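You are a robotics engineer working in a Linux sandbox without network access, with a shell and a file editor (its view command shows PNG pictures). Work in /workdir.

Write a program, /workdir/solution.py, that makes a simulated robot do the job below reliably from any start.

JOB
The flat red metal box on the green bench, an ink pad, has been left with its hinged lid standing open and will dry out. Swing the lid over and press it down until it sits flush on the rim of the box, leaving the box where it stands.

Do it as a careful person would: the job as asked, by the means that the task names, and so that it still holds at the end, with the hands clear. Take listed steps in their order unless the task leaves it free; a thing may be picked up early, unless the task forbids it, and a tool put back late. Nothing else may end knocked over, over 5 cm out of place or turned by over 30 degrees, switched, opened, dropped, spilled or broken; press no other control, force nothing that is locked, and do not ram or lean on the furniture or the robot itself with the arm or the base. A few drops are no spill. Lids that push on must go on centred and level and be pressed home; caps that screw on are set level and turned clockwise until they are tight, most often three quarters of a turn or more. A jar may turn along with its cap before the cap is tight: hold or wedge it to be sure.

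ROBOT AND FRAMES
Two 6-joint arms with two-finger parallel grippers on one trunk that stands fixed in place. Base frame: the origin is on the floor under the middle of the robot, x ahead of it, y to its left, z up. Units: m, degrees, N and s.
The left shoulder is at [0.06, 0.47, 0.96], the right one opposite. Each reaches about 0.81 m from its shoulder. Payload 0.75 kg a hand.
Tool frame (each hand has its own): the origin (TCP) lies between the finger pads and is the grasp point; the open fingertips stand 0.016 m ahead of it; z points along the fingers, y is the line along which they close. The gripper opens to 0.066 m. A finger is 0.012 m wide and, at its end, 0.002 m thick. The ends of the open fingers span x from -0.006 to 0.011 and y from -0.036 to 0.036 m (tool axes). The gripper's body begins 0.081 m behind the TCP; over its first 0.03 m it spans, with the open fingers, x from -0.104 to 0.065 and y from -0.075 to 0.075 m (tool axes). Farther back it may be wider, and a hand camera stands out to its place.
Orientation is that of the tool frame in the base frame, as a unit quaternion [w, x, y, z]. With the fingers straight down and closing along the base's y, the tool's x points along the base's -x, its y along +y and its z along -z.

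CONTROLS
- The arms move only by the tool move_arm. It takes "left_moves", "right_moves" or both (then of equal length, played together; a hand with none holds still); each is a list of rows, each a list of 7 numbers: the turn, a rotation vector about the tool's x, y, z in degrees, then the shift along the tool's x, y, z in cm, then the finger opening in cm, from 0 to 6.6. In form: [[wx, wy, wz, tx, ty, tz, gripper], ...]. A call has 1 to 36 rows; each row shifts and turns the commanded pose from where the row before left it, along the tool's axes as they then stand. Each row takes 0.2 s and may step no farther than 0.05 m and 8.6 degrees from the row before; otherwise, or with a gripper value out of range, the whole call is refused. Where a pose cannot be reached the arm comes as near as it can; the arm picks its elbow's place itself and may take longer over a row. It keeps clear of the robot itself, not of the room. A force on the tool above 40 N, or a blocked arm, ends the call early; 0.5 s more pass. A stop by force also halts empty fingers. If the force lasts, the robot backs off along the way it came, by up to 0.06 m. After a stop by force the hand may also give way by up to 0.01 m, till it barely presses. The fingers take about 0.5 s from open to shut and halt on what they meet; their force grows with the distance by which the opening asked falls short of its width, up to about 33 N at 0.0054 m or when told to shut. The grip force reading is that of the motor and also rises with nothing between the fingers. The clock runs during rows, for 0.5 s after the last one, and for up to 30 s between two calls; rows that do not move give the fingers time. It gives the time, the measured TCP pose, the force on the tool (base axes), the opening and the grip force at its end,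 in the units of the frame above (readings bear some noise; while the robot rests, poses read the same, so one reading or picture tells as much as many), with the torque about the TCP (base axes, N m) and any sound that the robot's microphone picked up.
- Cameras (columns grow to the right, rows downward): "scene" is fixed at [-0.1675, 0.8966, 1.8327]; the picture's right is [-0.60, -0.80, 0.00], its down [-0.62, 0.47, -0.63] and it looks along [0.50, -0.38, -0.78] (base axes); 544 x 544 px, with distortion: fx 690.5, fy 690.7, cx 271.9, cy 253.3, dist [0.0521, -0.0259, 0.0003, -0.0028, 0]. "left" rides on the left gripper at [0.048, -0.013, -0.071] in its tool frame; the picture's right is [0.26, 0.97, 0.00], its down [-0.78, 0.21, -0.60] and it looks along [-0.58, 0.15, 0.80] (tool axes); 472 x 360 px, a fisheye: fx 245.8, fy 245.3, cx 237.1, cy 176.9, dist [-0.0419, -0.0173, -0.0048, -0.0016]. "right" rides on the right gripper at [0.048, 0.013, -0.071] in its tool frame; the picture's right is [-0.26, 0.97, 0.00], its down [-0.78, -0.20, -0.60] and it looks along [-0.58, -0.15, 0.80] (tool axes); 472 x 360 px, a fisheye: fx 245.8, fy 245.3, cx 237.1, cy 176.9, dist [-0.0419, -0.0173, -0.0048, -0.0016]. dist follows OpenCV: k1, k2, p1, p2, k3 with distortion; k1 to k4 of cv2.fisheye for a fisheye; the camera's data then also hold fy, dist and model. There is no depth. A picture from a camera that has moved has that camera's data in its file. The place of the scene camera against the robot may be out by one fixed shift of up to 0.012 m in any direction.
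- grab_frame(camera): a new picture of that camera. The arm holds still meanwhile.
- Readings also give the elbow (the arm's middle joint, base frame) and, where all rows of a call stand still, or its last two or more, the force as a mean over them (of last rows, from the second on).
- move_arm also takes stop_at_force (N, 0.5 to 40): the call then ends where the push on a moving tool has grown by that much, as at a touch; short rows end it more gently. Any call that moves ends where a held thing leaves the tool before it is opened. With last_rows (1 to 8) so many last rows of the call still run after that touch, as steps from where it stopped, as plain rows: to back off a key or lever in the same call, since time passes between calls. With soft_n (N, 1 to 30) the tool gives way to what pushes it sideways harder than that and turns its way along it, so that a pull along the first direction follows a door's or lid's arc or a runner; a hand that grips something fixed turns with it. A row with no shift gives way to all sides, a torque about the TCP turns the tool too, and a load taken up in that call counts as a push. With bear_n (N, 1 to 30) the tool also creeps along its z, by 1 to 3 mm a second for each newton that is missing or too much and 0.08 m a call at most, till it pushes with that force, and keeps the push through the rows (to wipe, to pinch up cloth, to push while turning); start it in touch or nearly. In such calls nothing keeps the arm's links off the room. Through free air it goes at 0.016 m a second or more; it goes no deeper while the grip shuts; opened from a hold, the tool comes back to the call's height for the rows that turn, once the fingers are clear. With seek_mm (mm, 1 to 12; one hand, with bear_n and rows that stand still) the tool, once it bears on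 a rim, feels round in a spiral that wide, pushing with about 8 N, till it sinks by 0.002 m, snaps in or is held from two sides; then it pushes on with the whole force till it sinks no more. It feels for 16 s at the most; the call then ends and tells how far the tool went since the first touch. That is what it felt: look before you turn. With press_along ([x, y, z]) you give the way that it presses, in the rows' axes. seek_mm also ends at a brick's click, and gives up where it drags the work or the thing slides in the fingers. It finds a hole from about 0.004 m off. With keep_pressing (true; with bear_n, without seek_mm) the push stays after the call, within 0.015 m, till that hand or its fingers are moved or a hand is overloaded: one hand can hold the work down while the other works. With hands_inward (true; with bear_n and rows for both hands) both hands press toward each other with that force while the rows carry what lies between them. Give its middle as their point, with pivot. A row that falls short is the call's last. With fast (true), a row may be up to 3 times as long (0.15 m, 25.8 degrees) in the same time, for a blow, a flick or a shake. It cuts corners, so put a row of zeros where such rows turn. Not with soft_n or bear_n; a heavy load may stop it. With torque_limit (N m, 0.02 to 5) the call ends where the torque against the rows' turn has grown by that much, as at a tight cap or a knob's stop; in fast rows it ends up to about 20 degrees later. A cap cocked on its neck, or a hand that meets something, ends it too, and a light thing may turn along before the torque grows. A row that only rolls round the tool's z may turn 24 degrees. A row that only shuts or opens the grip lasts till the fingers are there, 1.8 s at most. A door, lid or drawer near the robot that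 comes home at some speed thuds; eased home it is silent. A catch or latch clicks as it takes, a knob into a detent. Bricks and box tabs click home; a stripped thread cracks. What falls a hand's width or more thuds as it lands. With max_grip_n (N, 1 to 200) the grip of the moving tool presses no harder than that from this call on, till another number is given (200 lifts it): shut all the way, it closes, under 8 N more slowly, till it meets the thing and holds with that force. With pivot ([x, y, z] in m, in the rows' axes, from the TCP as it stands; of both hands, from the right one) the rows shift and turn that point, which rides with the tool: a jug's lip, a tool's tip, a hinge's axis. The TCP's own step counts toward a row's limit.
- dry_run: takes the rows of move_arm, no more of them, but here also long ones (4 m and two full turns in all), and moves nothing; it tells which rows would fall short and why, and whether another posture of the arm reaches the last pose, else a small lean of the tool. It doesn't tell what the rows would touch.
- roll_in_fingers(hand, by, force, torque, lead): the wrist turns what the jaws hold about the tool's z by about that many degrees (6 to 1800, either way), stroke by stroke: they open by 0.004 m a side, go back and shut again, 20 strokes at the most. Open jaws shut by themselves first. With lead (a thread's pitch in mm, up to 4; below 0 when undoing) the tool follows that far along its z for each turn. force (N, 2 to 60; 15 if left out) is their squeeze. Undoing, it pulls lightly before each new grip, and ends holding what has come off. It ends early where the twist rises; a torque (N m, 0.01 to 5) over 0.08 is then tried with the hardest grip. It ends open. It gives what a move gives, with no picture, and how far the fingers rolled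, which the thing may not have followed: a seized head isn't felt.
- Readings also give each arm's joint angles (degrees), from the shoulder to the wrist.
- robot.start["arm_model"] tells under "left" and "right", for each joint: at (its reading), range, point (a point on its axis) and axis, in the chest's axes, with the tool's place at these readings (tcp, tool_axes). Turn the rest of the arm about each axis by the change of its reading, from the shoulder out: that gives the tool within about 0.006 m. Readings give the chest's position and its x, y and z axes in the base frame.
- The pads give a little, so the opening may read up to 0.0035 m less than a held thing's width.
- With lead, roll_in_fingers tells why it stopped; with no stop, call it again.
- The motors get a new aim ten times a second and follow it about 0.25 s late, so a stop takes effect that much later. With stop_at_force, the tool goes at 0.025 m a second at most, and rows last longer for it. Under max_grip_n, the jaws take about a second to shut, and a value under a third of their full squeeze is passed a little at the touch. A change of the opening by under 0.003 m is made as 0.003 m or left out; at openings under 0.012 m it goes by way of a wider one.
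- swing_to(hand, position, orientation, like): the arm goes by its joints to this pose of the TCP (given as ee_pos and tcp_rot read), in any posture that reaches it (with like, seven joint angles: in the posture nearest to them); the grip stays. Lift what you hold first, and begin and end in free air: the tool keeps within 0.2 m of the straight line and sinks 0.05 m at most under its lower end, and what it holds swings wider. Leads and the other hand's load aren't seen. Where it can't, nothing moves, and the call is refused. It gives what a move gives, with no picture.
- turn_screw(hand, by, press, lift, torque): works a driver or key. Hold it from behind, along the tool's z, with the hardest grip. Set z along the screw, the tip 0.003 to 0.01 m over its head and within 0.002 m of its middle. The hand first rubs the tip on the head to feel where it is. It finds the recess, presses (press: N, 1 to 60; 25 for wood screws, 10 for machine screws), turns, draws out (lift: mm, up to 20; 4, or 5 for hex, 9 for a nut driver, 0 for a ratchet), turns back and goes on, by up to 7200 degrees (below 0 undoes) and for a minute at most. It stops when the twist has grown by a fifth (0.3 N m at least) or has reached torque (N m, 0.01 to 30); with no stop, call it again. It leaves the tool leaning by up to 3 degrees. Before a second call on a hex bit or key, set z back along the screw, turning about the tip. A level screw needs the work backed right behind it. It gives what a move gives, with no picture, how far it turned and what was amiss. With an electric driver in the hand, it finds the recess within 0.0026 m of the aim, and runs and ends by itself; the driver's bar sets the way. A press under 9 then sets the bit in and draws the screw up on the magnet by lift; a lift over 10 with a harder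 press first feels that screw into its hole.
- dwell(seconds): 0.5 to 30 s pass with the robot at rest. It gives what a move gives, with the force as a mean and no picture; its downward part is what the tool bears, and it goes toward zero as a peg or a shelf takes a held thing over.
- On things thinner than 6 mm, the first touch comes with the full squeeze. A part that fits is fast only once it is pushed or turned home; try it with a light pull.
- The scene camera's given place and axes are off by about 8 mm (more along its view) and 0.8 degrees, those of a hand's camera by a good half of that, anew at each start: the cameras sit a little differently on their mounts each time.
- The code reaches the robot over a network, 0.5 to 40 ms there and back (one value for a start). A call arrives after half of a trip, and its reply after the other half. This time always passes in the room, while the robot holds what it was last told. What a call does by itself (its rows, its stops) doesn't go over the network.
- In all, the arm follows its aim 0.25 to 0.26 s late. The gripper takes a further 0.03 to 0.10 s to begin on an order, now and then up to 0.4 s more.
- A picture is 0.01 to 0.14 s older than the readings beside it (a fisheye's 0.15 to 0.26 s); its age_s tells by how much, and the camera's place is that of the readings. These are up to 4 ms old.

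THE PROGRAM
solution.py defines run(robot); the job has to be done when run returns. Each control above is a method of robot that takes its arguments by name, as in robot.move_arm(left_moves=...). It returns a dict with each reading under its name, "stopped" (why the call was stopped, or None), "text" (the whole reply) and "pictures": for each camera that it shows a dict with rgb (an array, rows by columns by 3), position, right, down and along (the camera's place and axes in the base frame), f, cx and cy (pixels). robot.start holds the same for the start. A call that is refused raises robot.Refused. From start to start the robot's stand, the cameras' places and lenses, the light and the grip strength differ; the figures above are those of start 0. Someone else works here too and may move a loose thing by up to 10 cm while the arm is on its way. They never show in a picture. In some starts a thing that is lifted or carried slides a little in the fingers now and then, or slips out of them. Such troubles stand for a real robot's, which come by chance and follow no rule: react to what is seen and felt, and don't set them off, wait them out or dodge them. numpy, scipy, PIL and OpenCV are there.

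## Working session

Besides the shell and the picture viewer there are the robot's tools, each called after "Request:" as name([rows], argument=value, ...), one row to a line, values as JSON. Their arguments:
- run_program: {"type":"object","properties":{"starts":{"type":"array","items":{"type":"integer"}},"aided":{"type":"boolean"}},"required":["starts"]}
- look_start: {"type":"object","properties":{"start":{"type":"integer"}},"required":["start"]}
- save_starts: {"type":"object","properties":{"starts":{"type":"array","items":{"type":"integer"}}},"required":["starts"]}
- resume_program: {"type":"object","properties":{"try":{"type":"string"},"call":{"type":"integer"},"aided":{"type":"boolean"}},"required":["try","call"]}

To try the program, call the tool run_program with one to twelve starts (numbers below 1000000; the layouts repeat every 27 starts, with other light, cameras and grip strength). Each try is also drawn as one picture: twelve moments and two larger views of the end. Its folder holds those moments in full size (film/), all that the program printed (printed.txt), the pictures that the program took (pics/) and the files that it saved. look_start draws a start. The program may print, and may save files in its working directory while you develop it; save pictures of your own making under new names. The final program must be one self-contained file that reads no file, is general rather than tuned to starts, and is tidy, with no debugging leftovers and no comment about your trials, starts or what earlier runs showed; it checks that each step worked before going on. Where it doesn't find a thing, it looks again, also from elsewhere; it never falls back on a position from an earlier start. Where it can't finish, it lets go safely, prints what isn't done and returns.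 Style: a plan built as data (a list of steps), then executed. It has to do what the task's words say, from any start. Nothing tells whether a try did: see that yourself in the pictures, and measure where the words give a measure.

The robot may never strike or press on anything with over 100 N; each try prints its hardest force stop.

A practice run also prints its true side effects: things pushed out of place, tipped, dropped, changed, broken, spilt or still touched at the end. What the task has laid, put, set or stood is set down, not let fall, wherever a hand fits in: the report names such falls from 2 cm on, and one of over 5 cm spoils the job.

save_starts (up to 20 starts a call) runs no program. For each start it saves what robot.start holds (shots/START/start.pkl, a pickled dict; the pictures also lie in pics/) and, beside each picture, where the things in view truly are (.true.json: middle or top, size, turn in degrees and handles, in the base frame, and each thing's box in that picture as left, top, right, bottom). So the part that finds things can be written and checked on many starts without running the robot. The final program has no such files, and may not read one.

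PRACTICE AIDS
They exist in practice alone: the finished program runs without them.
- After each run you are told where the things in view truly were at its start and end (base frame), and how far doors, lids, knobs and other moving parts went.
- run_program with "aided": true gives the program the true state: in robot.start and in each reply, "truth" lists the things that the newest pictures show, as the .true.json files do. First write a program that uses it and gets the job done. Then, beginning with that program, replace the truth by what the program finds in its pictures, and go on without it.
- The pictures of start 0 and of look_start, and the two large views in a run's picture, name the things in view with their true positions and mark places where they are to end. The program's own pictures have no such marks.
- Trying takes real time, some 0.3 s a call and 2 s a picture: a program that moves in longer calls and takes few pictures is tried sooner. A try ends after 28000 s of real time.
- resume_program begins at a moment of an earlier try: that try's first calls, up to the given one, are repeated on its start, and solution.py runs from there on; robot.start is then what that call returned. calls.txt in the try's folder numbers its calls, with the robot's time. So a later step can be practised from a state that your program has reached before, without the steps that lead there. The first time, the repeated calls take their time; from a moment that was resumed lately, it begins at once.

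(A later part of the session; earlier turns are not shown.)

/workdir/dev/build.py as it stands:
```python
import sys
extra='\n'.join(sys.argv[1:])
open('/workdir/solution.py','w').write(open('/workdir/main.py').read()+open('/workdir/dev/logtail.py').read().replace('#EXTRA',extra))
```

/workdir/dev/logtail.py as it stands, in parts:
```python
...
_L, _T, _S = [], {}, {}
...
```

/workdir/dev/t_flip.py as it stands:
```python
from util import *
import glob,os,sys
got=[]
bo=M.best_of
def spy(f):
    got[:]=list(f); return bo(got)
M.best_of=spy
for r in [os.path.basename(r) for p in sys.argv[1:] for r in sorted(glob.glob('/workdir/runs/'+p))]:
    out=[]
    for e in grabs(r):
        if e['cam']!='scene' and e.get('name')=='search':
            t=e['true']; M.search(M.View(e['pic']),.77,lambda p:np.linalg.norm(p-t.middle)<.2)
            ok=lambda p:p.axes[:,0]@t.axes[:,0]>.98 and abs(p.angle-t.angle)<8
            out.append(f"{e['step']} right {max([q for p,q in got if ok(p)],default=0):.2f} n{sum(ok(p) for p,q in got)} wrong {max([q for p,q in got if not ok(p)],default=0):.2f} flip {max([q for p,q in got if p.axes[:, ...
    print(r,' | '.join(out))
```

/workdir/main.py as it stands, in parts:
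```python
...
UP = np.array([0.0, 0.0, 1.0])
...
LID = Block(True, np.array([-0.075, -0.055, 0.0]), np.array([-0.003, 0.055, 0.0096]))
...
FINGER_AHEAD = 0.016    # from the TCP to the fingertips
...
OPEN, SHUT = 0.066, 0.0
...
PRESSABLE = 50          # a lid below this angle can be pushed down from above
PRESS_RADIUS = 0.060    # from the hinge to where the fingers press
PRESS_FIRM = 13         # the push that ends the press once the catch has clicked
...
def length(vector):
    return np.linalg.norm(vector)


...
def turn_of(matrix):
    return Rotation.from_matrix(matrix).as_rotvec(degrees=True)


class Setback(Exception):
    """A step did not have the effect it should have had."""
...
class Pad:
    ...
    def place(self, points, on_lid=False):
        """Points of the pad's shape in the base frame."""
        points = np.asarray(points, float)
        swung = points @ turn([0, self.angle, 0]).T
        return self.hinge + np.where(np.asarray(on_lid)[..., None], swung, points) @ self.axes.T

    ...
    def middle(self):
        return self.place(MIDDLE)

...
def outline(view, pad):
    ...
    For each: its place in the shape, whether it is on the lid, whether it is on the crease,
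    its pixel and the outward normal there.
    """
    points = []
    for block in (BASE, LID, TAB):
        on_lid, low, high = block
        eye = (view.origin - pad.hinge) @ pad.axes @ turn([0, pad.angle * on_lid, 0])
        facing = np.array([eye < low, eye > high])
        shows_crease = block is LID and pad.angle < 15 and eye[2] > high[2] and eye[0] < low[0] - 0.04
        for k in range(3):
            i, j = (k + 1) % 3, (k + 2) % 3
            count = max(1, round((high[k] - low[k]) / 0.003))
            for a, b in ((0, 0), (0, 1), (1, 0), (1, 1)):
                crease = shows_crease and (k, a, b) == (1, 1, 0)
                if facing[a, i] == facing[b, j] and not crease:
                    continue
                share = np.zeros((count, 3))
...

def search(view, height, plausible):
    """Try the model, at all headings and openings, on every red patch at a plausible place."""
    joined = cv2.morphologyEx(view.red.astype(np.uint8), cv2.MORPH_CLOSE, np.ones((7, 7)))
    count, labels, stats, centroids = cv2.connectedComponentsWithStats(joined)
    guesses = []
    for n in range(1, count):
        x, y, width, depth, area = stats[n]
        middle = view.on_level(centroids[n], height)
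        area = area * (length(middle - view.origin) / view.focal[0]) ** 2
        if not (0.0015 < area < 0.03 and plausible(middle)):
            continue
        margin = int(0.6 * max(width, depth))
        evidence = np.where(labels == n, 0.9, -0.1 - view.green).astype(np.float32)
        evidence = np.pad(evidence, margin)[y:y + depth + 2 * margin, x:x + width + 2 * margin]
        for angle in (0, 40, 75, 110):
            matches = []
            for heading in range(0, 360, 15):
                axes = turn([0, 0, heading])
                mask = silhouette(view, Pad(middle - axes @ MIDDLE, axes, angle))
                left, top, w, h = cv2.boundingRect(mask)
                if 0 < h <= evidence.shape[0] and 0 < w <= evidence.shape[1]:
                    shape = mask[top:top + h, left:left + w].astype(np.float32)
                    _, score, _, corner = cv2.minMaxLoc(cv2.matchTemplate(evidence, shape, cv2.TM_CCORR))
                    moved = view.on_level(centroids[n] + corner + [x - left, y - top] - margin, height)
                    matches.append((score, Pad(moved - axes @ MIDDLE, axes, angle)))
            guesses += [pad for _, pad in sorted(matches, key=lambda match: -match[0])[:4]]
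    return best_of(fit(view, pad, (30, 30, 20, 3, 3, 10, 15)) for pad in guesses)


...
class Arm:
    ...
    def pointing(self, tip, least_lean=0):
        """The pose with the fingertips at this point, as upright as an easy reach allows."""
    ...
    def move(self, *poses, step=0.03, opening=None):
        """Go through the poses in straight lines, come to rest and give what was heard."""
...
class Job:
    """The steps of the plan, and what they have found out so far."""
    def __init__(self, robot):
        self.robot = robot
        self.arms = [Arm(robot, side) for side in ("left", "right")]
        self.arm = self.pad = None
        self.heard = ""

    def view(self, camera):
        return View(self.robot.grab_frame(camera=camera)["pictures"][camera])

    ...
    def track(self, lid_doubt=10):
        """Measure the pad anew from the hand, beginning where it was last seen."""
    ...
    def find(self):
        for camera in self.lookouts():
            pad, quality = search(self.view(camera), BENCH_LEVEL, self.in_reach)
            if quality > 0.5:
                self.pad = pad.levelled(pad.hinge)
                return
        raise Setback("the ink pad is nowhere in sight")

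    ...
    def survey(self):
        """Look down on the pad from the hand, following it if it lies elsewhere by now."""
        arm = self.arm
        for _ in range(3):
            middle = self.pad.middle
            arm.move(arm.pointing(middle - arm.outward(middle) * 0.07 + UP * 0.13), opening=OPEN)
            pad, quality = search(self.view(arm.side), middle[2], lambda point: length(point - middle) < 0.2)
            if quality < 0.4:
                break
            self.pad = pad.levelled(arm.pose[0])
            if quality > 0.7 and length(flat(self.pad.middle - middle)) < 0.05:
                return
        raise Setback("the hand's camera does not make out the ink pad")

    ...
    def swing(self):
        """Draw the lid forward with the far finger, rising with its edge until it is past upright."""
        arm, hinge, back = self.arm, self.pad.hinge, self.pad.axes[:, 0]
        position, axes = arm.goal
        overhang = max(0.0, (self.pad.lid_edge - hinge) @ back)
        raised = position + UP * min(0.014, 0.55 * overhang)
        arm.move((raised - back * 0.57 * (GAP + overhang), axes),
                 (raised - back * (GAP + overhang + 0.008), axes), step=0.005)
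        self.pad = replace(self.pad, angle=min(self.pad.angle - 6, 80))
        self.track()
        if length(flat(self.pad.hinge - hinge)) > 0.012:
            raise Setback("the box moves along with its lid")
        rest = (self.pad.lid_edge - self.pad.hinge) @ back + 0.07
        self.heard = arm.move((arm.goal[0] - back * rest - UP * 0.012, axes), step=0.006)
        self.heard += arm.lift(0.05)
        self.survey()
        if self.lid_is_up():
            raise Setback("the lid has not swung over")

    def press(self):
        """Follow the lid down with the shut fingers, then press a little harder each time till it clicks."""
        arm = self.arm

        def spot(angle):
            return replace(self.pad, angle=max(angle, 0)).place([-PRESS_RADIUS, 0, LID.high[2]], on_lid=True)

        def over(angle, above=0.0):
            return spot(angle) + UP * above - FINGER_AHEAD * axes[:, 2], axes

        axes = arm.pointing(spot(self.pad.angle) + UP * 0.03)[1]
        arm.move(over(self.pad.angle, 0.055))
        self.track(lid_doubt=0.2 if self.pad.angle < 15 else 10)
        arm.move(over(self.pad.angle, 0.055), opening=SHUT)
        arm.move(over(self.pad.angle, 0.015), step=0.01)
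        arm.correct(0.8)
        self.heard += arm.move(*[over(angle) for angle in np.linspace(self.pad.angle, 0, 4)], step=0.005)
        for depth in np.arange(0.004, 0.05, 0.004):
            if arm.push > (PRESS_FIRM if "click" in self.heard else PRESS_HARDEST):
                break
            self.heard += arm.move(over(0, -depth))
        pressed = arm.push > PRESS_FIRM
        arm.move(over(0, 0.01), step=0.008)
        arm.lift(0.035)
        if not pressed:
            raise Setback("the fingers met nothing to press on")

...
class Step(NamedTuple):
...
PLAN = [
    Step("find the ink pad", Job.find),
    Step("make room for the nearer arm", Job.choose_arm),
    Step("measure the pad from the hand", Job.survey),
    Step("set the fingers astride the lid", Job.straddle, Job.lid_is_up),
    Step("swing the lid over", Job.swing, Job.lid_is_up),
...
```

```bash
cd /workdir/dev && sed -i 's/t.middle/t.hinge/' t_flip.py && python3 t_flip.py '00[67]_*'
```

```text
006_start0 survey right 0.99 n8 wrong 0.67 flip 0.67 | swing right 0.97 n4 wrong 0.75 flip 0.75
006_start1 survey right 1.00 n8 wrong 0.66 flip 0.66 | swing right 0.99 n4 wrong 0.87 flip 0.87
006_start10 survey right 0.99 n7 wrong 0.60 flip 0.51 | swing right 0.99 n5 wrong 0.91 flip 0.91
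006_start12 survey right 1.00 n7 wrong 0.43 flip 0.18 | swing right 0.98 n4 wrong 0.86 flip 0.86
006_start25 survey right 0.99 n8 wrong 0.42 flip 0.42 | swing right 0.95 n2 wrong 0.75 flip 0.75
006_start3 survey right 0.99 n6 wrong 0.66 flip 0.66 | swing right 0.99 n4 wrong 0.83 flip 0.83
007_start11 survey right 1.00 n8 wrong 0.44 flip 0.19 | swing right 0.93 n5 wrong 0.80 flip 0.80
007_start13 survey right 1.00 n6 wrong 0.54 flip 0.46 | swing right 0.92 n5 wrong 0.76 flip 0.76
007_start14 survey right 1.00 n6 wrong 0.48 flip 0.45 | swing right 0.95 n5 wrong 0.76 flip 0.76
007_start15 survey right 1.00 n6 wrong 0.61 flip 0.61 | swing right 0.97 n5 wrong 0.83 flip 0.83
007_start16 survey right 1.00 n7 wrong 0.48 flip 0.42 | swing right 0.94 n5 wrong 0.77 flip 0.77
007_start19 survey right 1.00 n7 wrong 0.64 flip 0.64 | swing right 0.96 n4 wrong 0.80 flip 0.80
007_start2 survey right 0.99 n8 wrong 0.62 flip 0.62 | swing right 0.96 n5 wrong 0.75 flip 0.75
007_start25 survey right 0.95 n8 wrong 0.40 flip 0.40 | swing right 0.92 n5 wrong 0.75 flip 0.75
007_start4 survey right 0.98 n8 wrong 0.63 flip 0.63 | swing right 0.98 n4 wrong 0.85 flip 0.85
007_start5 survey right 1.00 n7 wrong 0.49 flip 0.49 | swing right 0.99 n5 wrong 0.86 flip 0.86
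007_start7 survey right 0.99 n8 wrong 0.45 flip 0.45 | swing right 0.99 n5 wrong 0.86 flip 0.86
007_start9 survey right 0.92 n8 wrong 0.59 flip 0.59 | swing right 0.95 n5 wrong 0.74 flip 0.74
```

```bash
cd /workdir && python3 - <<'E'
s=open('main.py').read()
def rep(a,b):
    global s
    assert s.count(a)==1,a
    s=s.replace(a,b)
rep('''def search(view, height, plausible):
    """Try the model, at all headings and openings, on every red patch at a plausible place."""
''','''def search(view, height, plausible, headings):
    """Try the model, at these headings and at several openings, on every red patch at a plausible place."""
''')
rep("for heading in range(0, 360, 15):","for heading in headings:")
rep("""        self.arm = self.pad = None
""","""        self.arm = self.pad = None
        self.headings = np.arange(0, 360, 15)
""")
rep("BENCH_LEVEL, self.in_reach)","BENCH_LEVEL, self.in_reach, self.headings)")
rep("""            pad, quality = search(self.view(arm.side), middle[2], lambda point: length(point - middle) < 0.2)
""","""            pad, quality = search(self.view(arm.side), middle[2],
                                  lambda point: length(point - middle) < 0.2, self.headings)
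""")
rep("""            raise Setback("the box moves along with its lid")
""","""            raise Setback("the box moves along with its lid")
        # With the lid down, the pad looks much the same back to front, so keep in mind how it faces.
        self.headings = turn_of(self.pad.axes)[2] + np.arange(-75, 76, 15)
""")
open('main.py','w').write(s)
E
awk 'length>110' main.py
cat > dev/fault2.py <<'E'
_view = Job.view
def _blind(self, camera):
    v = _view(self, camera)
    if camera == 'scene': v.red[:] = False
    return v
Job.view = _blind
E
python3 dev/build.py "$(cat dev/fault2.py)" && python3 -c "import solution"
```

```text
(no output)
```

Request:
run_program(starts=[1,6,11,17], aided=true)

```text
start 1: the program ran to its end; ended at 57 s after 34 calls; force stops 0; side effects: none; picture: runs/009_start1/film.png
truly, at the start (base frame, m): ink pad lid middle [0.627, 0.698, 0.803], turned to 110.4 degrees (shut 0.0, open 120.0)
truly, at the end (base frame, m): ink pad lid middle [0.581, 0.658, 0.775], turned to -0.0 degrees (shut 0.0, open 120.0); ink pad middle [0.582, 0.659, 0.765], turned -48.0 degrees; tape strip middle [0.826, 0.645, 0.76], turned -49.0 degrees; round sticker middle [0.818, 0.723, 0.76], turned 22.0 degrees
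truly, parts that move: ink pad lid turns from 0 (shut) to 120 (open) degrees: 110.4 at the start, -0 to 110.4 on the way, -0 at the end
The lid is shut and sits flush.
maxF 28 straddle heard [('press', 'click', 11.9)]

start 6: the program ran to its end; ended at 56 s after 36 calls; force stops 0; side effects: none; picture: runs/009_start6/film.png
truly, at the start (base frame, m): ink pad lid middle [0.57, -0.721, 0.803], turned to 110.4 degrees (shut 0.0, open 120.0); ink pad middle [0.532, -0.675, 0.765], turned -141.0 degrees
truly, at the end (base frame, m): ink pad lid middle [0.531, -0.674, 0.775], turned to -0.0 degrees (shut 0.0, open 120.0); ink pad middle [0.532, -0.675, 0.765], turned -141.0 degrees; tape strip middle [0.509, -0.919, 0.76], turned -141.0 degrees; round sticker middle [0.588, -0.913, 0.76], turned -71.0 degrees
truly, parts that move: ink pad lid turns from 0 (shut) to 120 (open) degrees: 110.4 at the start, -0 to 110.4 on the way, -0 at the end
The lid is shut and sits flush.
maxF 26 straddle heard [('press', 'click', 14.4)]

start 11: the program ran to its end; ended at 49 s after 33 calls; force stops 0; side effects: none; picture: runs/009_start11/film.png
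truly, at the start (base frame, m): ink pad lid middle [0.556, -0.019, 0.803], turned to 110.4 degrees (shut 0.0, open 120.0); ink pad middle [0.496, -0.014, 0.765], turned -95.0 degrees; tape strip middle [0.655, -0.201, 0.76], turned -95.0 degrees; module holder middle [0.679, 0.372, 0.775], turned -92.0 degrees
truly, at the end (base frame, m): ink pad lid middle [0.495, -0.014, 0.775], turned to -0.0 degrees (shut 0.0, open 120.0); ink pad middle [0.496, -0.014, 0.765], turned -95.0 degrees; tape strip middle [0.655, -0.201, 0.76], turned -95.0 degrees; module holder middle [0.679, 0.372, 0.775], turned -92.0 degrees
truly, parts that move: ink pad lid turns from 0 (shut) to 120 (open) degrees: 110.4 at the start, -0 to 110.4 on the way, -0 at the end
The lid is shut and sits flush.
maxF 26 straddle heard [('press', 'click', 11.0)]

start 17: the program ran to its end; ended at 47 s after 33 calls; force stops 0; side effects: none; picture: runs/009_start17/film.png
truly, at the start (base frame, m): ink pad lid middle [0.535, -0.097, 0.803], turned to 110.4 degrees (shut 0.0, open 120.0); ink pad middle [0.475, -0.092, 0.765], turned -95.0 degrees; tape strip middle [0.633, -0.28, 0.76], turned -96.0 degrees; torn foam tray middle [0.713, -0.442, 0.767], turned -99.0 degrees; auto-feed screwdriver middle [0.551, -0.601, 0.782], turned -145.0 degrees; screwdriver trigger middle [0.505, -0.649, 0.803], turned to -0.0 degrees (shut 0.0, open 3.0)
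truly, at the end (base frame, m): ink pad lid middle [0.474, -0.092, 0.775], turned to -0.0 degrees (shut 0.0, open 120.0); ink pad middle [0.475, -0.092, 0.765], turned -95.0 degrees; tape strip middle [0.633, -0.28, 0.76], turned -96.0 degrees
truly, parts that move: ink pad lid turns from 0 (shut) to 120 (open) degrees: 110.4 at the start, -0 to 110.4 on the way, -0 at the end; screwdriver trigger turns from 0 (shut) to 3 (open) degrees: -0 at the start, -0 to -0 on the way, -0 at the end
The lid is shut and sits flush.
maxF 24 straddle heard [('press', 'click', 15.5)]
```

```bash
cd /workdir && for s in 1 6 11 17; do echo == $s; sed '/-- straddle/q' runs/009_start$s/log.txt | grep -e SEEN -e Could | cut -c1-150; done
```

```text
== 1
  SEEN search scene None
  SEEN search scene None
  SEEN search left q0.96 angle 76.3 hinge [591. 693. 777.] tilt [0.7 0.1] head 42.1 | true 110.4 d(u,v,z) [-8.6 20.1  9.4] dyaw 0.8
  SEEN search left q1.00 angle 109.2 hinge [607. 682. 774.] tilt [-0.8  0.7] head 42.5 | true 110.4 d(u,v,z) [-4.2  1.3  5.8] dyaw 1.2
== 6
  SEEN search scene None
  SEEN search scene None
  SEEN search left None
  SEEN search left None
  SEEN search left None
  SEEN search right q0.95 angle 112.4 hinge [ 558. -708.  768.] tilt [-0.3  0.1] head -49.5 | true 110.4 d(u,v,z) [ 2.9 -1.4  0. ] dyaw 0.8
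  SEEN search right q1.00 angle 109.2 hinge [ 553. -706.  761.] tilt [0.5 0.7] head -49.9 | true 110.4 d(u,v,z) [-1.9 -3.6 -7. ] dyaw 0.4
== 11
  SEEN search scene None
  SEEN search scene None
  SEEN search left q0.99 angle 111.1 hinge [544.  17. 742.] tilt [0.6 3.3] head 2.0 | true 110.4 d(u,v,z) [  6.5  34.8 -26.2] dyaw 6.6
  SEEN search left q0.99 angle 110.9 hinge [544.  -4. 763.] tilt [-0.1  3.8] head 2.0 | true 110.4 d(u,v,z) [ 8.1 13.5 -4.7] dyaw 6.6
== 17
  SEEN search scene None
  SEEN search scene None
  SEEN search left q0.99 angle 111.1 hinge [493. -97. 762.] tilt [ 1.7 -0.5] head -6.9 | true 110.4 d(u,v,z) [-21.1  -2.9  -6. ] dyaw -1.8
  SEEN search right q0.99 angle 109.8 hinge [512. -94. 770.] tilt [1.1 0. ] head -4.3 | true 110.4 d(u,v,z) [-1.9  2.   1.9] dyaw 0.8
```

```bash
cd /workdir && cat > dev/fault3.py <<'E'
_tr2 = Job.track
def _t(self, *a, **k):
    _tr2(self, *a, **k)
    if _S['step'] == 'swing' and _S.get('n', 0) < 2:
        _S['n'] = _S.get('n', 0) + 1
        raise Setback('INJECTED')
Job.track = _t
def shove(job):
    _S['k'] = k = _S.get('k', 0) + 1
    d = {1: [-0.05, 0.07, 0], 2: [0.02, -0.02, 0]}.get(k, [0, 0, 0])
    job.pad = replace(job.pad, hinge=job.pad.hinge + d)
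def shove2(job):
    if not _S.get('m'): job.pad = replace(job.pad, hinge=job.pad.hinge + [-0.03, 0.02, 0])
    _S['m'] = 1
PLAN.insert(5, Step('shove2', shove2))
PLAN.insert(3, Step('shove', shove))
E
python3 dev/build.py "$(cat dev/fault3.py)" && python3 -c "import solution"
```

```text
(no output)
```

Request:
run_program(starts=[8,19,20], aided=true)

```text
start 8: the program ran to its end; ended at 89 s after 61 calls; force stops 0; side effects: none; picture: runs/010_start8/film.png
truly, at the start (base frame, m): ink pad lid middle [0.639, 0.679, 0.803], turned to 110.4 degrees (shut 0.0, open 120.0); module holder middle [0.438, 1.036, 0.775], turned -45.0 degrees
truly, at the end (base frame, m): ink pad lid middle [0.593, 0.638, 0.775], turned to -0.0 degrees (shut 0.0, open 120.0); ink pad middle [0.594, 0.639, 0.765], turned -48.0 degrees; tape strip middle [0.839, 0.627, 0.76], turned -48.0 degrees; round sticker middle [0.83, 0.705, 0.76], turned 22.0 degrees
truly, parts that move: ink pad lid turns from 0 (shut) to 120 (open) degrees: 110.4 at the start, -0 to 110.4 on the way, -0 at the end
Could not set the fingers astride the lid: the ink pad is not where it was last seen.
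Could not swing the lid over: INJECTED.
Could not swing the lid over: INJECTED.
Could not press the lid home: the ink pad is not where it was last seen.
The lid is shut and sits flush.
maxF 26 swing heard [('press', 'click', 14.6)]

start 19: the program ran to its end; ended at 89 s after 62 calls; force stops 0; side effects: none; picture: runs/010_start19/film.png
truly, at the start (base frame, m): ink pad lid middle [0.56, 0.01, 0.803], turned to 110.4 degrees (shut 0.0, open 120.0); ink pad middle [0.5, 0.012, 0.765], turned -92.0 degrees
truly, at the end (base frame, m): ink pad lid middle [0.498, 0.012, 0.775], turned to -0.0 degrees (shut 0.0, open 120.0); ink pad middle [0.499, 0.012, 0.765], turned -92.0 degrees; tape strip middle [0.668, -0.166, 0.76], turned -92.0 degrees; module holder middle [0.661, 0.407, 0.775], turned -89.0 degrees
truly, parts that move: ink pad lid turns from 0 (shut) to 120 (open) degrees: 110.4 at the start, 0 to 110.4 on the way, -0 at the end
Could not set the fingers astride the lid: the ink pad is not where it was last seen.
Could not swing the lid over: INJECTED.
Could not swing the lid over: INJECTED.
The lid is shut and sits flush.
maxF 36 press heard [('press', 'click', 11.6)]

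start 20: the program ran to its end; ended at 82 s after 60 calls; force stops 0; side effects: none; picture: runs/010_start20/film.png
truly, at the start (base frame, m): ink pad lid middle [0.51, 0.032, 0.803], turned to 110.4 degrees (shut 0.0, open 120.0); ink pad middle [0.45, 0.03, 0.765], turned -88.0 degrees; tape strip middle [0.631, -0.136, 0.76], turned -88.0 degrees; auto-feed screwdriver middle [0.591, -0.465, 0.782], turned -138.0 degrees; screwdriver trigger middle [0.553, -0.518, 0.803], turned to -0.0 degrees (shut 0.0, open 3.0); torn foam tray middle [0.732, -0.287, 0.767], turned -91.0 degrees; clear screw tube middle [0.613, -0.511, 0.823]
truly, at the end (base frame, m): ink pad lid middle [0.449, 0.03, 0.775], turned to -0.0 degrees (shut 0.0, open 120.0); ink pad middle [0.451, 0.03, 0.765], turned -88.0 degrees; tape strip middle [0.631, -0.136, 0.76], turned -88.0 degrees; screwdriver direction switch middle [0.505, -0.556, 0.8], slid to -0.004 (shut -0.004, open 0.004); screwdriver trigger middle [0.553, -0.518, 0.803], turned to -0.0 degrees (shut 0.0, open 3.0)
truly, parts that move: ink pad lid turns from 0 (shut) to 120 (open) degrees: 110.4 at the start, -0 to 110.4 on the way, -0 at the end; screwdriver trigger turns from 0 (shut) to 3 (open) degrees: -0 at the start, -0 to -0 on the way, -0 at the end; screwdriver direction switch slides from -4 (shut) to 4 (open) mm: -4 at the start, -4 to -4 on the way, -4 at the end
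Could not set the fingers astride the lid: the ink pad is not where it was last seen.
Could not swing the lid over: INJECTED.
Could not swing the lid over: INJECTED.
The lid is shut and sits flush.
maxF 32 press heard [('press', 'click', 11.3)]
```

```bash
cd /workdir && for s in 8 19 20; do echo == $s; grep -e SEEN -e Could -e '^-- s[tw]' -e '-- press' runs/010_start$s/log.txt | sed 's/hinge.*|/|/' | cut -c1-150; done
```

```text
== 8
  SEEN search scene q0.98 angle 109.8 | true 110.4 d(u,v,z) [-3.2 -3.9 -0.9] dyaw 0.1
  SEEN search left q0.99 angle 109.6 | true 110.4 d(u,v,z) [ 3.5  0.9 -8.9] dyaw -1.0
-- straddle
  SEEN track left q0.00 angle 109.6 | true 110.4 d(u,v,z) [13.4 86.3 -8.9] dyaw -1.0
Could not set the fingers astride the lid: the ink pad is not where it was last seen.
  SEEN search scene q0.98 angle 110.0 | true 110.4 d(u,v,z) [-3.2 -4.1 -0.4] dyaw 0.0
  SEEN search left q0.99 angle 109.4 | true 110.4 d(u,v,z) [ 4.7  0.8 -8.1] dyaw -0.9
-- straddle
  SEEN track left q0.99 angle 110.7 | true 110.4 d(u,v,z) [ 5.2 -4.1 -3.5] dyaw -0.4
  SEEN track left q0.99 angle 110.4 | true 110.4 d(u,v,z) [ 5.5 -3.7 -3.5] dyaw -0.3
  SEEN track left q0.90 angle 111.1 | true 110.4 d(u,v,z) [ 5.4 -3.8 -3.2] dyaw -0.2
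-- swing
  SEEN track left q0.96 angle 83.3 | true 83.3 d(u,v,z) [ 6.3 -3.4 -3.6] dyaw 0.1
Could not swing the lid over: INJECTED.
  SEEN search scene q1.00 angle 81.0 | true 83.3 d(u,v,z) [-2.5 -5.5  1.7] dyaw -0.1
  SEEN search left q1.00 angle 83.1 | true 83.3 d(u,v,z) [ 3.5  0.5 -8.8] dyaw -1.0
-- straddle
  SEEN track left q1.00 angle 83.3 | true 83.3 d(u,v,z) [ 4.2 -4.2 -6.9] dyaw -0.5
  SEEN track left q0.99 angle 83.1 | true 83.3 d(u,v,z) [ 4.6 -3.9 -6.7] dyaw -0.6
  SEEN track left q0.96 angle 83.6 | true 83.3 d(u,v,z) [ 3.7 -3.4 -6.5] dyaw -0.6
-- swing
  SEEN track left q0.93 angle 74.8 | true 74.6 d(u,v,z) [ 4.4 -3.5 -6.7] dyaw -0.4
Could not swing the lid over: INJECTED.
  SEEN search scene q0.99 angle 72.5 | true 74.2 d(u,v,z) [-2.7 -5.1  1.5] dyaw 0.1
  SEEN search left q1.00 angle 74.3 | true 74.2 d(u,v,z) [ 2.9 -0.2 -9.2] dyaw -0.9
-- straddle
  SEEN track left q0.98 angle 74.3 | true 74.2 d(u,v,z) [ 3.8 -4.4 -7.3] dyaw -0.7
  SEEN track left q0.97 angle 74.4 | true 74.2 d(u,v,z) [ 3.4 -4.  -7.7] dyaw -0.8
  SEEN track left q0.95 angle 74.4 | true 74.2 d(u,v,z) [ 3.8 -3.2 -7.5] dyaw -0.6
-- swing
  SEEN track left q0.94 angle 57.8 | true 57.6 d(u,v,z) [ 3.6 -3.3 -7. ] dyaw -0.6
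  SEEN search left q0.95 angle 2.8 | true 2.9 d(u,v,z) [ 4.3 -3.2 -3.3] dyaw 0.0
-- press
  SEEN track left q0.30 angle 2.8 | true 2.9 d(u,v,z) [ 9.6 37.5  2.2] dyaw -5.0
Could not press the lid home: the ink pad is not where it was last seen.
  SEEN search scene q0.94 angle -3.7 | true 2.9 d(u,v,z) [-2.5 -8.5  6.4] dyaw -0.1
  SEEN search left q0.96 angle 0.9 | true 2.9 d(u,v,z) [ 8.5 -3.8 -0.5] dyaw -0.1
-- press
  SEEN track left q0.92 angle 0.9 | true 2.9 d(u,v,z) [ 7.3  0.9 -6.1] dyaw -0.7
  SEEN track left q0.94 angle -0.2 | true -0.0 d(u,v,z) [ 6.7  1.5 -5.1] dyaw -0.1
== 19
  SEEN search scene q0.99 angle 109.3 | true 110.4 d(u,v,z) [-5.4  7.8 -8.6] dyaw -0.2
  SEEN search left q0.99 angle 110.2 | true 110.4 d(u,v,z) [-3.2 -6.9  1.3] dyaw -1.2
-- straddle
  SEEN track left q0.00 angle 140.8 | true 110.4 d(u,v,z) [-80.9  77.2   2.6] dyaw 1.8
Could not set the fingers astride the lid: the ink pad is not where it was last seen.
  SEEN search scene q1.00 angle 109.4 | true 110.4 d(u,v,z) [-5.4  7.9 -8.6] dyaw -0.2
  SEEN search left q0.99 angle 110.4 | true 110.4 d(u,v,z) [-3.1 -6.6  1.8] dyaw -1.3
-- straddle
  SEEN track left q0.72 angle 110.3 | true 110.4 d(u,v,z) [0.6 2.1 6.4] dyaw -0.2
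  SEEN track left q0.98 angle 110.3 | true 110.4 d(u,v,z) [1.7 2.8 6.4] dyaw 0.2
  SEEN track left q0.97 angle 110.9 | true 110.4 d(u,v,z) [1.8 2.8 6.2] dyaw 0.2
-- swing
  SEEN track left q0.98 angle 82.7 | true 83.0 d(u,v,z) [2.6 4.6 4.6] dyaw 0.7
Could not swing the lid over: INJECTED.
  SEEN search scene q0.95 angle 83.2 | true 83.0 d(u,v,z) [-4.6  7.1 -6.8] dyaw -0.6
  SEEN search left q0.99 angle 82.7 | true 83.0 d(u,v,z) [-1.7 -6.6  2.8] dyaw -1.2
-- straddle
  SEEN track left q1.00 angle 83.1 | true 83.0 d(u,v,z) [-0.3 -1.2  5.8] dyaw -0.5
  SEEN track left q1.00 angle 83.2 | true 83.0 d(u,v,z) [-0.3 -0.9  5.7] dyaw -0.5
  SEEN track left q0.97 angle 83.2 | true 83.0 d(u,v,z) [ 0.2 -0.1  5.5] dyaw -0.4
-- swing
  SEEN track left q0.98 angle 75.8 | true 75.7 d(u,v,z) [ 0.5 -0.2  5.6] dyaw -0.2
Could not swing the lid over: INJECTED.
  SEEN search scene q0.99 angle 75.7 | true 75.7 d(u,v,z) [-4.7  7.1 -7. ] dyaw -0.7
  SEEN search left q0.99 angle 75.8 | true 75.7 d(u,v,z) [-2.2 -6.9  2.2] dyaw -1.3
-- straddle
  SEEN track left q0.99 angle 75.6 | true 75.7 d(u,v,z) [-0.1 -2.2  5.6] dyaw -0.5
  SEEN track left q0.99 angle 75.7 | true 75.7 d(u,v,z) [-0.3 -1.5  5.6] dyaw -0.5
  SEEN track left q0.96 angle 75.7 | true 75.7 d(u,v,z) [ 0.  -1.   5.5] dyaw -0.5
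-- swing
  SEEN track left q0.96 angle 63.4 | true 63.6 d(u,v,z) [ 0.3 -0.8  5.7] dyaw -0.3
  SEEN search left q0.95 angle 4.5 | true 3.7 d(u,v,z) [-6.  -6.7 -0.8] dyaw -1.3
-- press
  SEEN track left q0.98 angle 4.4 | true 3.7 d(u,v,z) [-2.5 -5.6  0.5] dyaw -1.2
  SEEN track left q1.00 angle 0.2 | true -0.0 d(u,v,z) [-1.6 -3.5  4. ] dyaw -0.7
== 20
  SEEN search scene q0.98 angle 109.9 | true 110.4 d(u,v,z) [ -4.6 -19.2   1.1] dyaw 0.1
  SEEN search left q0.96 angle 110.5 | true 110.4 d(u,v,z) [ 5.5  9.2 -3.5] dyaw 2.7
-- straddle
  SEEN track left q0.00 angle 110.5 | true 110.4 d(u,v,z) [-41.7  81.1  -3.5] dyaw 2.7
Could not set the fingers astride the lid: the ink pad is not where it was last seen.
  SEEN search scene q0.97 angle 109.9 | true 110.4 d(u,v,z) [ -4.4 -19.3   1.3] dyaw 0.1
  SEEN search left q0.97 angle 110.5 | true 110.4 d(u,v,z) [ 5.8  8.6 -3.3] dyaw 2.7
-- straddle
  SEEN track left q0.99 angle 111.0 | true 110.4 d(u,v,z) [ 6.9 -0.2  2.1] dyaw 2.5
  SEEN track left q0.99 angle 110.9 | true 110.4 d(u,v,z) [8.1 0.7 1.8] dyaw 2.9
  SEEN track left q0.94 angle 110.7 | true 110.4 d(u,v,z) [9.1 1.  2.3] dyaw 3.1
-- swing
  SEEN track left q0.98 angle 81.0 | true 81.1 d(u,v,z) [9.7 5.1 1.4] dyaw 3.4
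Could not swing the lid over: INJECTED.
  SEEN search scene q0.99 angle 80.9 | true 81.1 d(u,v,z) [ -4.3 -19.2   1.6] dyaw 0.0
  SEEN search left q0.99 angle 81.9 | true 81.1 d(u,v,z) [ 5.5  8.5 -4. ] dyaw 2.8
-- straddle
  SEEN track left q0.99 angle 81.2 | true 81.1 d(u,v,z) [ 5.9  2.  -1. ] dyaw 2.7
  SEEN track left q1.00 angle 81.4 | true 81.1 d(u,v,z) [ 5.5  2.5 -0.8] dyaw 2.8
  SEEN track left q0.99 angle 82.0 | true 81.1 d(u,v,z) [ 5.3  2.8 -0.5] dyaw 3.1
-- swing
  SEEN track left q0.99 angle 77.1 | true 76.8 d(u,v,z) [ 6.   4.5 -0.7] dyaw 3.2
Could not swing the lid over: INJECTED.
  SEEN search scene q0.96 angle 75.9 | true 76.8 d(u,v,z) [ -4.  -19.2   1.4] dyaw 0.1
  SEEN search left q1.00 angle 77.4 | true 76.8 d(u,v,z) [ 6.   7.9 -3.3] dyaw 2.7
-- straddle
  SEEN track left q0.98 angle 77.0 | true 76.8 d(u,v,z) [ 5.7  2.4 -0.9] dyaw 2.9
  SEEN track left q1.00 angle 77.0 | true 76.8 d(u,v,z) [ 5.8  3.  -1.1] dyaw 2.9
  SEEN track left q0.98 angle 77.3 | true 76.8 d(u,v,z) [ 5.7  3.7 -1.9] dyaw 3.1
-- swing
  SEEN track left q0.98 angle 69.8 | true 69.5 d(u,v,z) [ 6.   4.9 -0.9] dyaw 3.3
  SEEN search left q0.98 angle 4.4 | true 3.7 d(u,v,z) [ 4.8  7.5 -4.5] dyaw 2.7
-- press
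  SEEN track left q0.97 angle 4.4 | true 3.7 d(u,v,z) [ 5.9  9.3 -3.3] dyaw 3.2
  SEEN track left q1.00 angle 0.2 | true -0.0 d(u,v,z) [14.1 14.1 -2.2] dyaw 4.3
```

```bash
cd /workdir && for s in 19 20; do grep -A14 -e '-- press' runs/010_start$s/log.txt | cut -c1-150; done
```

```text
-- press
  l t72.0 err [-3.9  2.6 -3. ] sl -0.4 F [-12.7, 16.3, 1.5] q [49 44 63  0 62  0] lid 3.7 [0.538, 0.011, 0.768] 0  
  SEEN track left q0.98 angle 4.4 hinge [535.   5. 769.] tilt [-1.9 -0.6] head -2.9 | true 3.7 d(u,v,z) [-2.5 -5.6  0.5] dyaw -1.2
  l t73.4 err [-2.4 -0.2 -4. ] sl -0.4 F [-22.5, 24.2, -1.0] q [48 54 43  0 70 -1] lid 3.7 [0.538, 0.011, 0.768] 0  
  l t75.4 err [-1.2 -1.3  2.8] sl -0.4 F [2.1, -2.9, 6.3] q [48 57 46  0 66 -1] lid 3.7 [0.538, 0.011, 0.768] 0  
  l t77.7 err [ 0.  -1.9  4.3] sl -0.4 F [6.9, -8.6, 8.8] q [48 58 47  0 63 -1] lid 1.2 [0.539, 0.011, 0.768] 0  
  l t78.9 err [ 0.  -2.2  7. ] sl -0.4 F [2.9, -4.4, 11.6] q [48 58 47  0 62 -1] lid 0.0 [0.539, 0.011, 0.768] 0 click 
  l t80.0 err [ 0.8 -3.1 10.8] sl -0.4 F [1.7, -2.5, 11.4] q [48 58 47  0 62 -1] lid -0.0 [0.539, 0.011, 0.768] 0  
  l t81.2 err [ 1.5 -3.6 14.5] sl -0.4 F [-2.7, 2.5, 15.5] q [48 58 47  0 62 -1] lid -0.0 [0.539, 0.011, 0.768] 0  
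  l t82.9 err [-0.9  0.  -1.9] sl 2.1 F [24.0, -26.0, -4.9] q [48 57 47  1 64 -2] lid -0.0 [0.538, 0.011, 0.768] 0  
  l t84.4 err [-2.4  1.3 -5.1] sl 2.1 F [-1.6, 1.3, -9.0] q [48 55 45  1 68 -2] lid -0.0 [0.538, 0.011, 0.768] 0  
-- inspect
  l t86.0 err [-0.  -1.8  5.3] sl 2.1 F [13.6, -15.3, -6.4] q [47 33 90  1 32  0] lid -0.0 [0.538, 0.011, 0.768] 0  
  SEEN track left q1.00 angle 0.2 hinge [536.   8. 772.] tilt [-1.1 -0.4] head -2.4 | true -0.0 d(u,v,z) [-1.6 -3.5  4. ] dyaw -0.7
-- withdraw
-- press
  l t67.6 err [-0.1  4.1 -0.9] sl -0.4 F [-14.8, 17.6, 0.1] q [50 44 62  0 74  0] lid 3.7 [0.489, 0.031, 0.768] 0  
  SEEN track left q0.97 angle 4.4 hinge [494.  41. 765.] tilt [-1.7  2.6] head 5.5 | true 3.7 d(u,v,z) [ 5.9  9.3 -3.3] dyaw 3.2
  l t69.0 err [-0.9 -0.2 -0.9] sl -0.4 F [-20.5, 24.9, -1.7] q [49 54 43  0 83 -1] lid 3.7 [0.489, 0.031, 0.768] 0  
  l t71.0 err [ 1.3 -1.7  4.1] sl -0.4 F [5.2, -5.3, 5.5] q [49 56 46  0 78 -1] lid 3.7 [0.489, 0.031, 0.768] 0  
  l t73.3 err [ 1.5 -1.1  7.2] sl -0.4 F [6.3, -6.9, 11.3] q [49 57 48  0 75 -1] lid 0.6 [0.489, 0.031, 0.768] 0 click 
  l t74.5 err [ 1.6 -1.2 10.4] sl -0.4 F [-1.3, 1.4, 13.6] q [49 57 48  0 75 -1] lid -0.0 [0.49, 0.031, 0.768] 0  
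  l t76.0 err [ 0.7 -0.3 -1.9] sl 2.1 F [11.1, -14.5, -7.4] q [49 57 48  0 75 -1] lid -0.0 [0.49, 0.031, 0.768] 0  
  l t77.5 err [ 0.3  0.7 -0.8] sl 2.1 F [1.3, -1.2, -8.2] q [49 54 46  0 80 -1] lid -0.0 [0.49, 0.031, 0.768] 0  
-- inspect
  l t79.4 err [ 2.1 -2.9  8.3] sl 2.1 F [11.3, -12.7, -5.7] q [ 48  26 104   1  25  -1] lid -0.0 [0.49, 0.031, 0.768] 0  
  SEEN track left q1.00 angle 0.2 hinge [504.  46. 766.] tilt [-1.6  3.1] head 6.6 | true -0.0 d(u,v,z) [14.1 14.1 -2.2] dyaw 4.3
-- withdraw
  l t81.9 err [-1.2  2.2  3.5] sl 2.1 F [-1.3, 0.2, -9.9] q [47 16 98  0 41  0] lid -0.0 [0.49, 0.031, 0.768] 0  
The lid is shut and sits flush.
```

```bash
cd /workdir && python3 - <<'E'
s=open('main.py').read()
def rep(a,b):
    global s
    assert s.count(a)==1,a
    s=s.replace(a,b)
i,j=s.index("    def press(self):"),s.index("        arm.move(over(self.pad.angle, 0.055), opening=SHUT)")
s=s[:i]+'''    def press_spot(self, angle, above):
        """A point above the place where the fingers are to press, with the lid at this angle."""
        pad = replace(self.pad, angle=max(angle, 0))
        return pad.place([-PRESS_RADIUS, 0, LID.high[2]], on_lid=True) + UP * above

    def press(self):
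        """Follow the lid down with the shut fingers, then press a little harder each time till it clicks."""
        arm = self.arm
        arm.move(arm.pointing(self.press_spot(self.pad.angle, 0.055)))
        # From above, the angle of a lid that is nearly shut hardly shows: keep the one last measured.
        self.track(lid_doubt=0.2 if self.pad.angle < NEARLY_SHUT else 10)
        axes = arm.pointing(self.press_spot(self.pad.angle, 0.055))[1]

        def over(angle, above=0.0):
            return self.press_spot(angle, above) - FINGER_AHEAD * axes[:, 2], axes

'''+s[j:]
rep("block is LID and pad.angle < 15 and","block is LID and pad.angle < NEARLY_SHUT and")
rep("PRESS_RADIUS = 0.060 ","NEARLY_SHUT = 15        # a lid below this angle looks like the top of the box\nPRESS_RADIUS = 0.060 ")
open('main.py','w').write(s)
E
awk 'length>110' main.py; cp main.py solution.py; python3 -c "import solution"
```

```text
        shows_crease = block is LID and pad.angle < NEARLY_SHUT and eye[2] > high[2] and eye[0] < low[0] - 0.04
```

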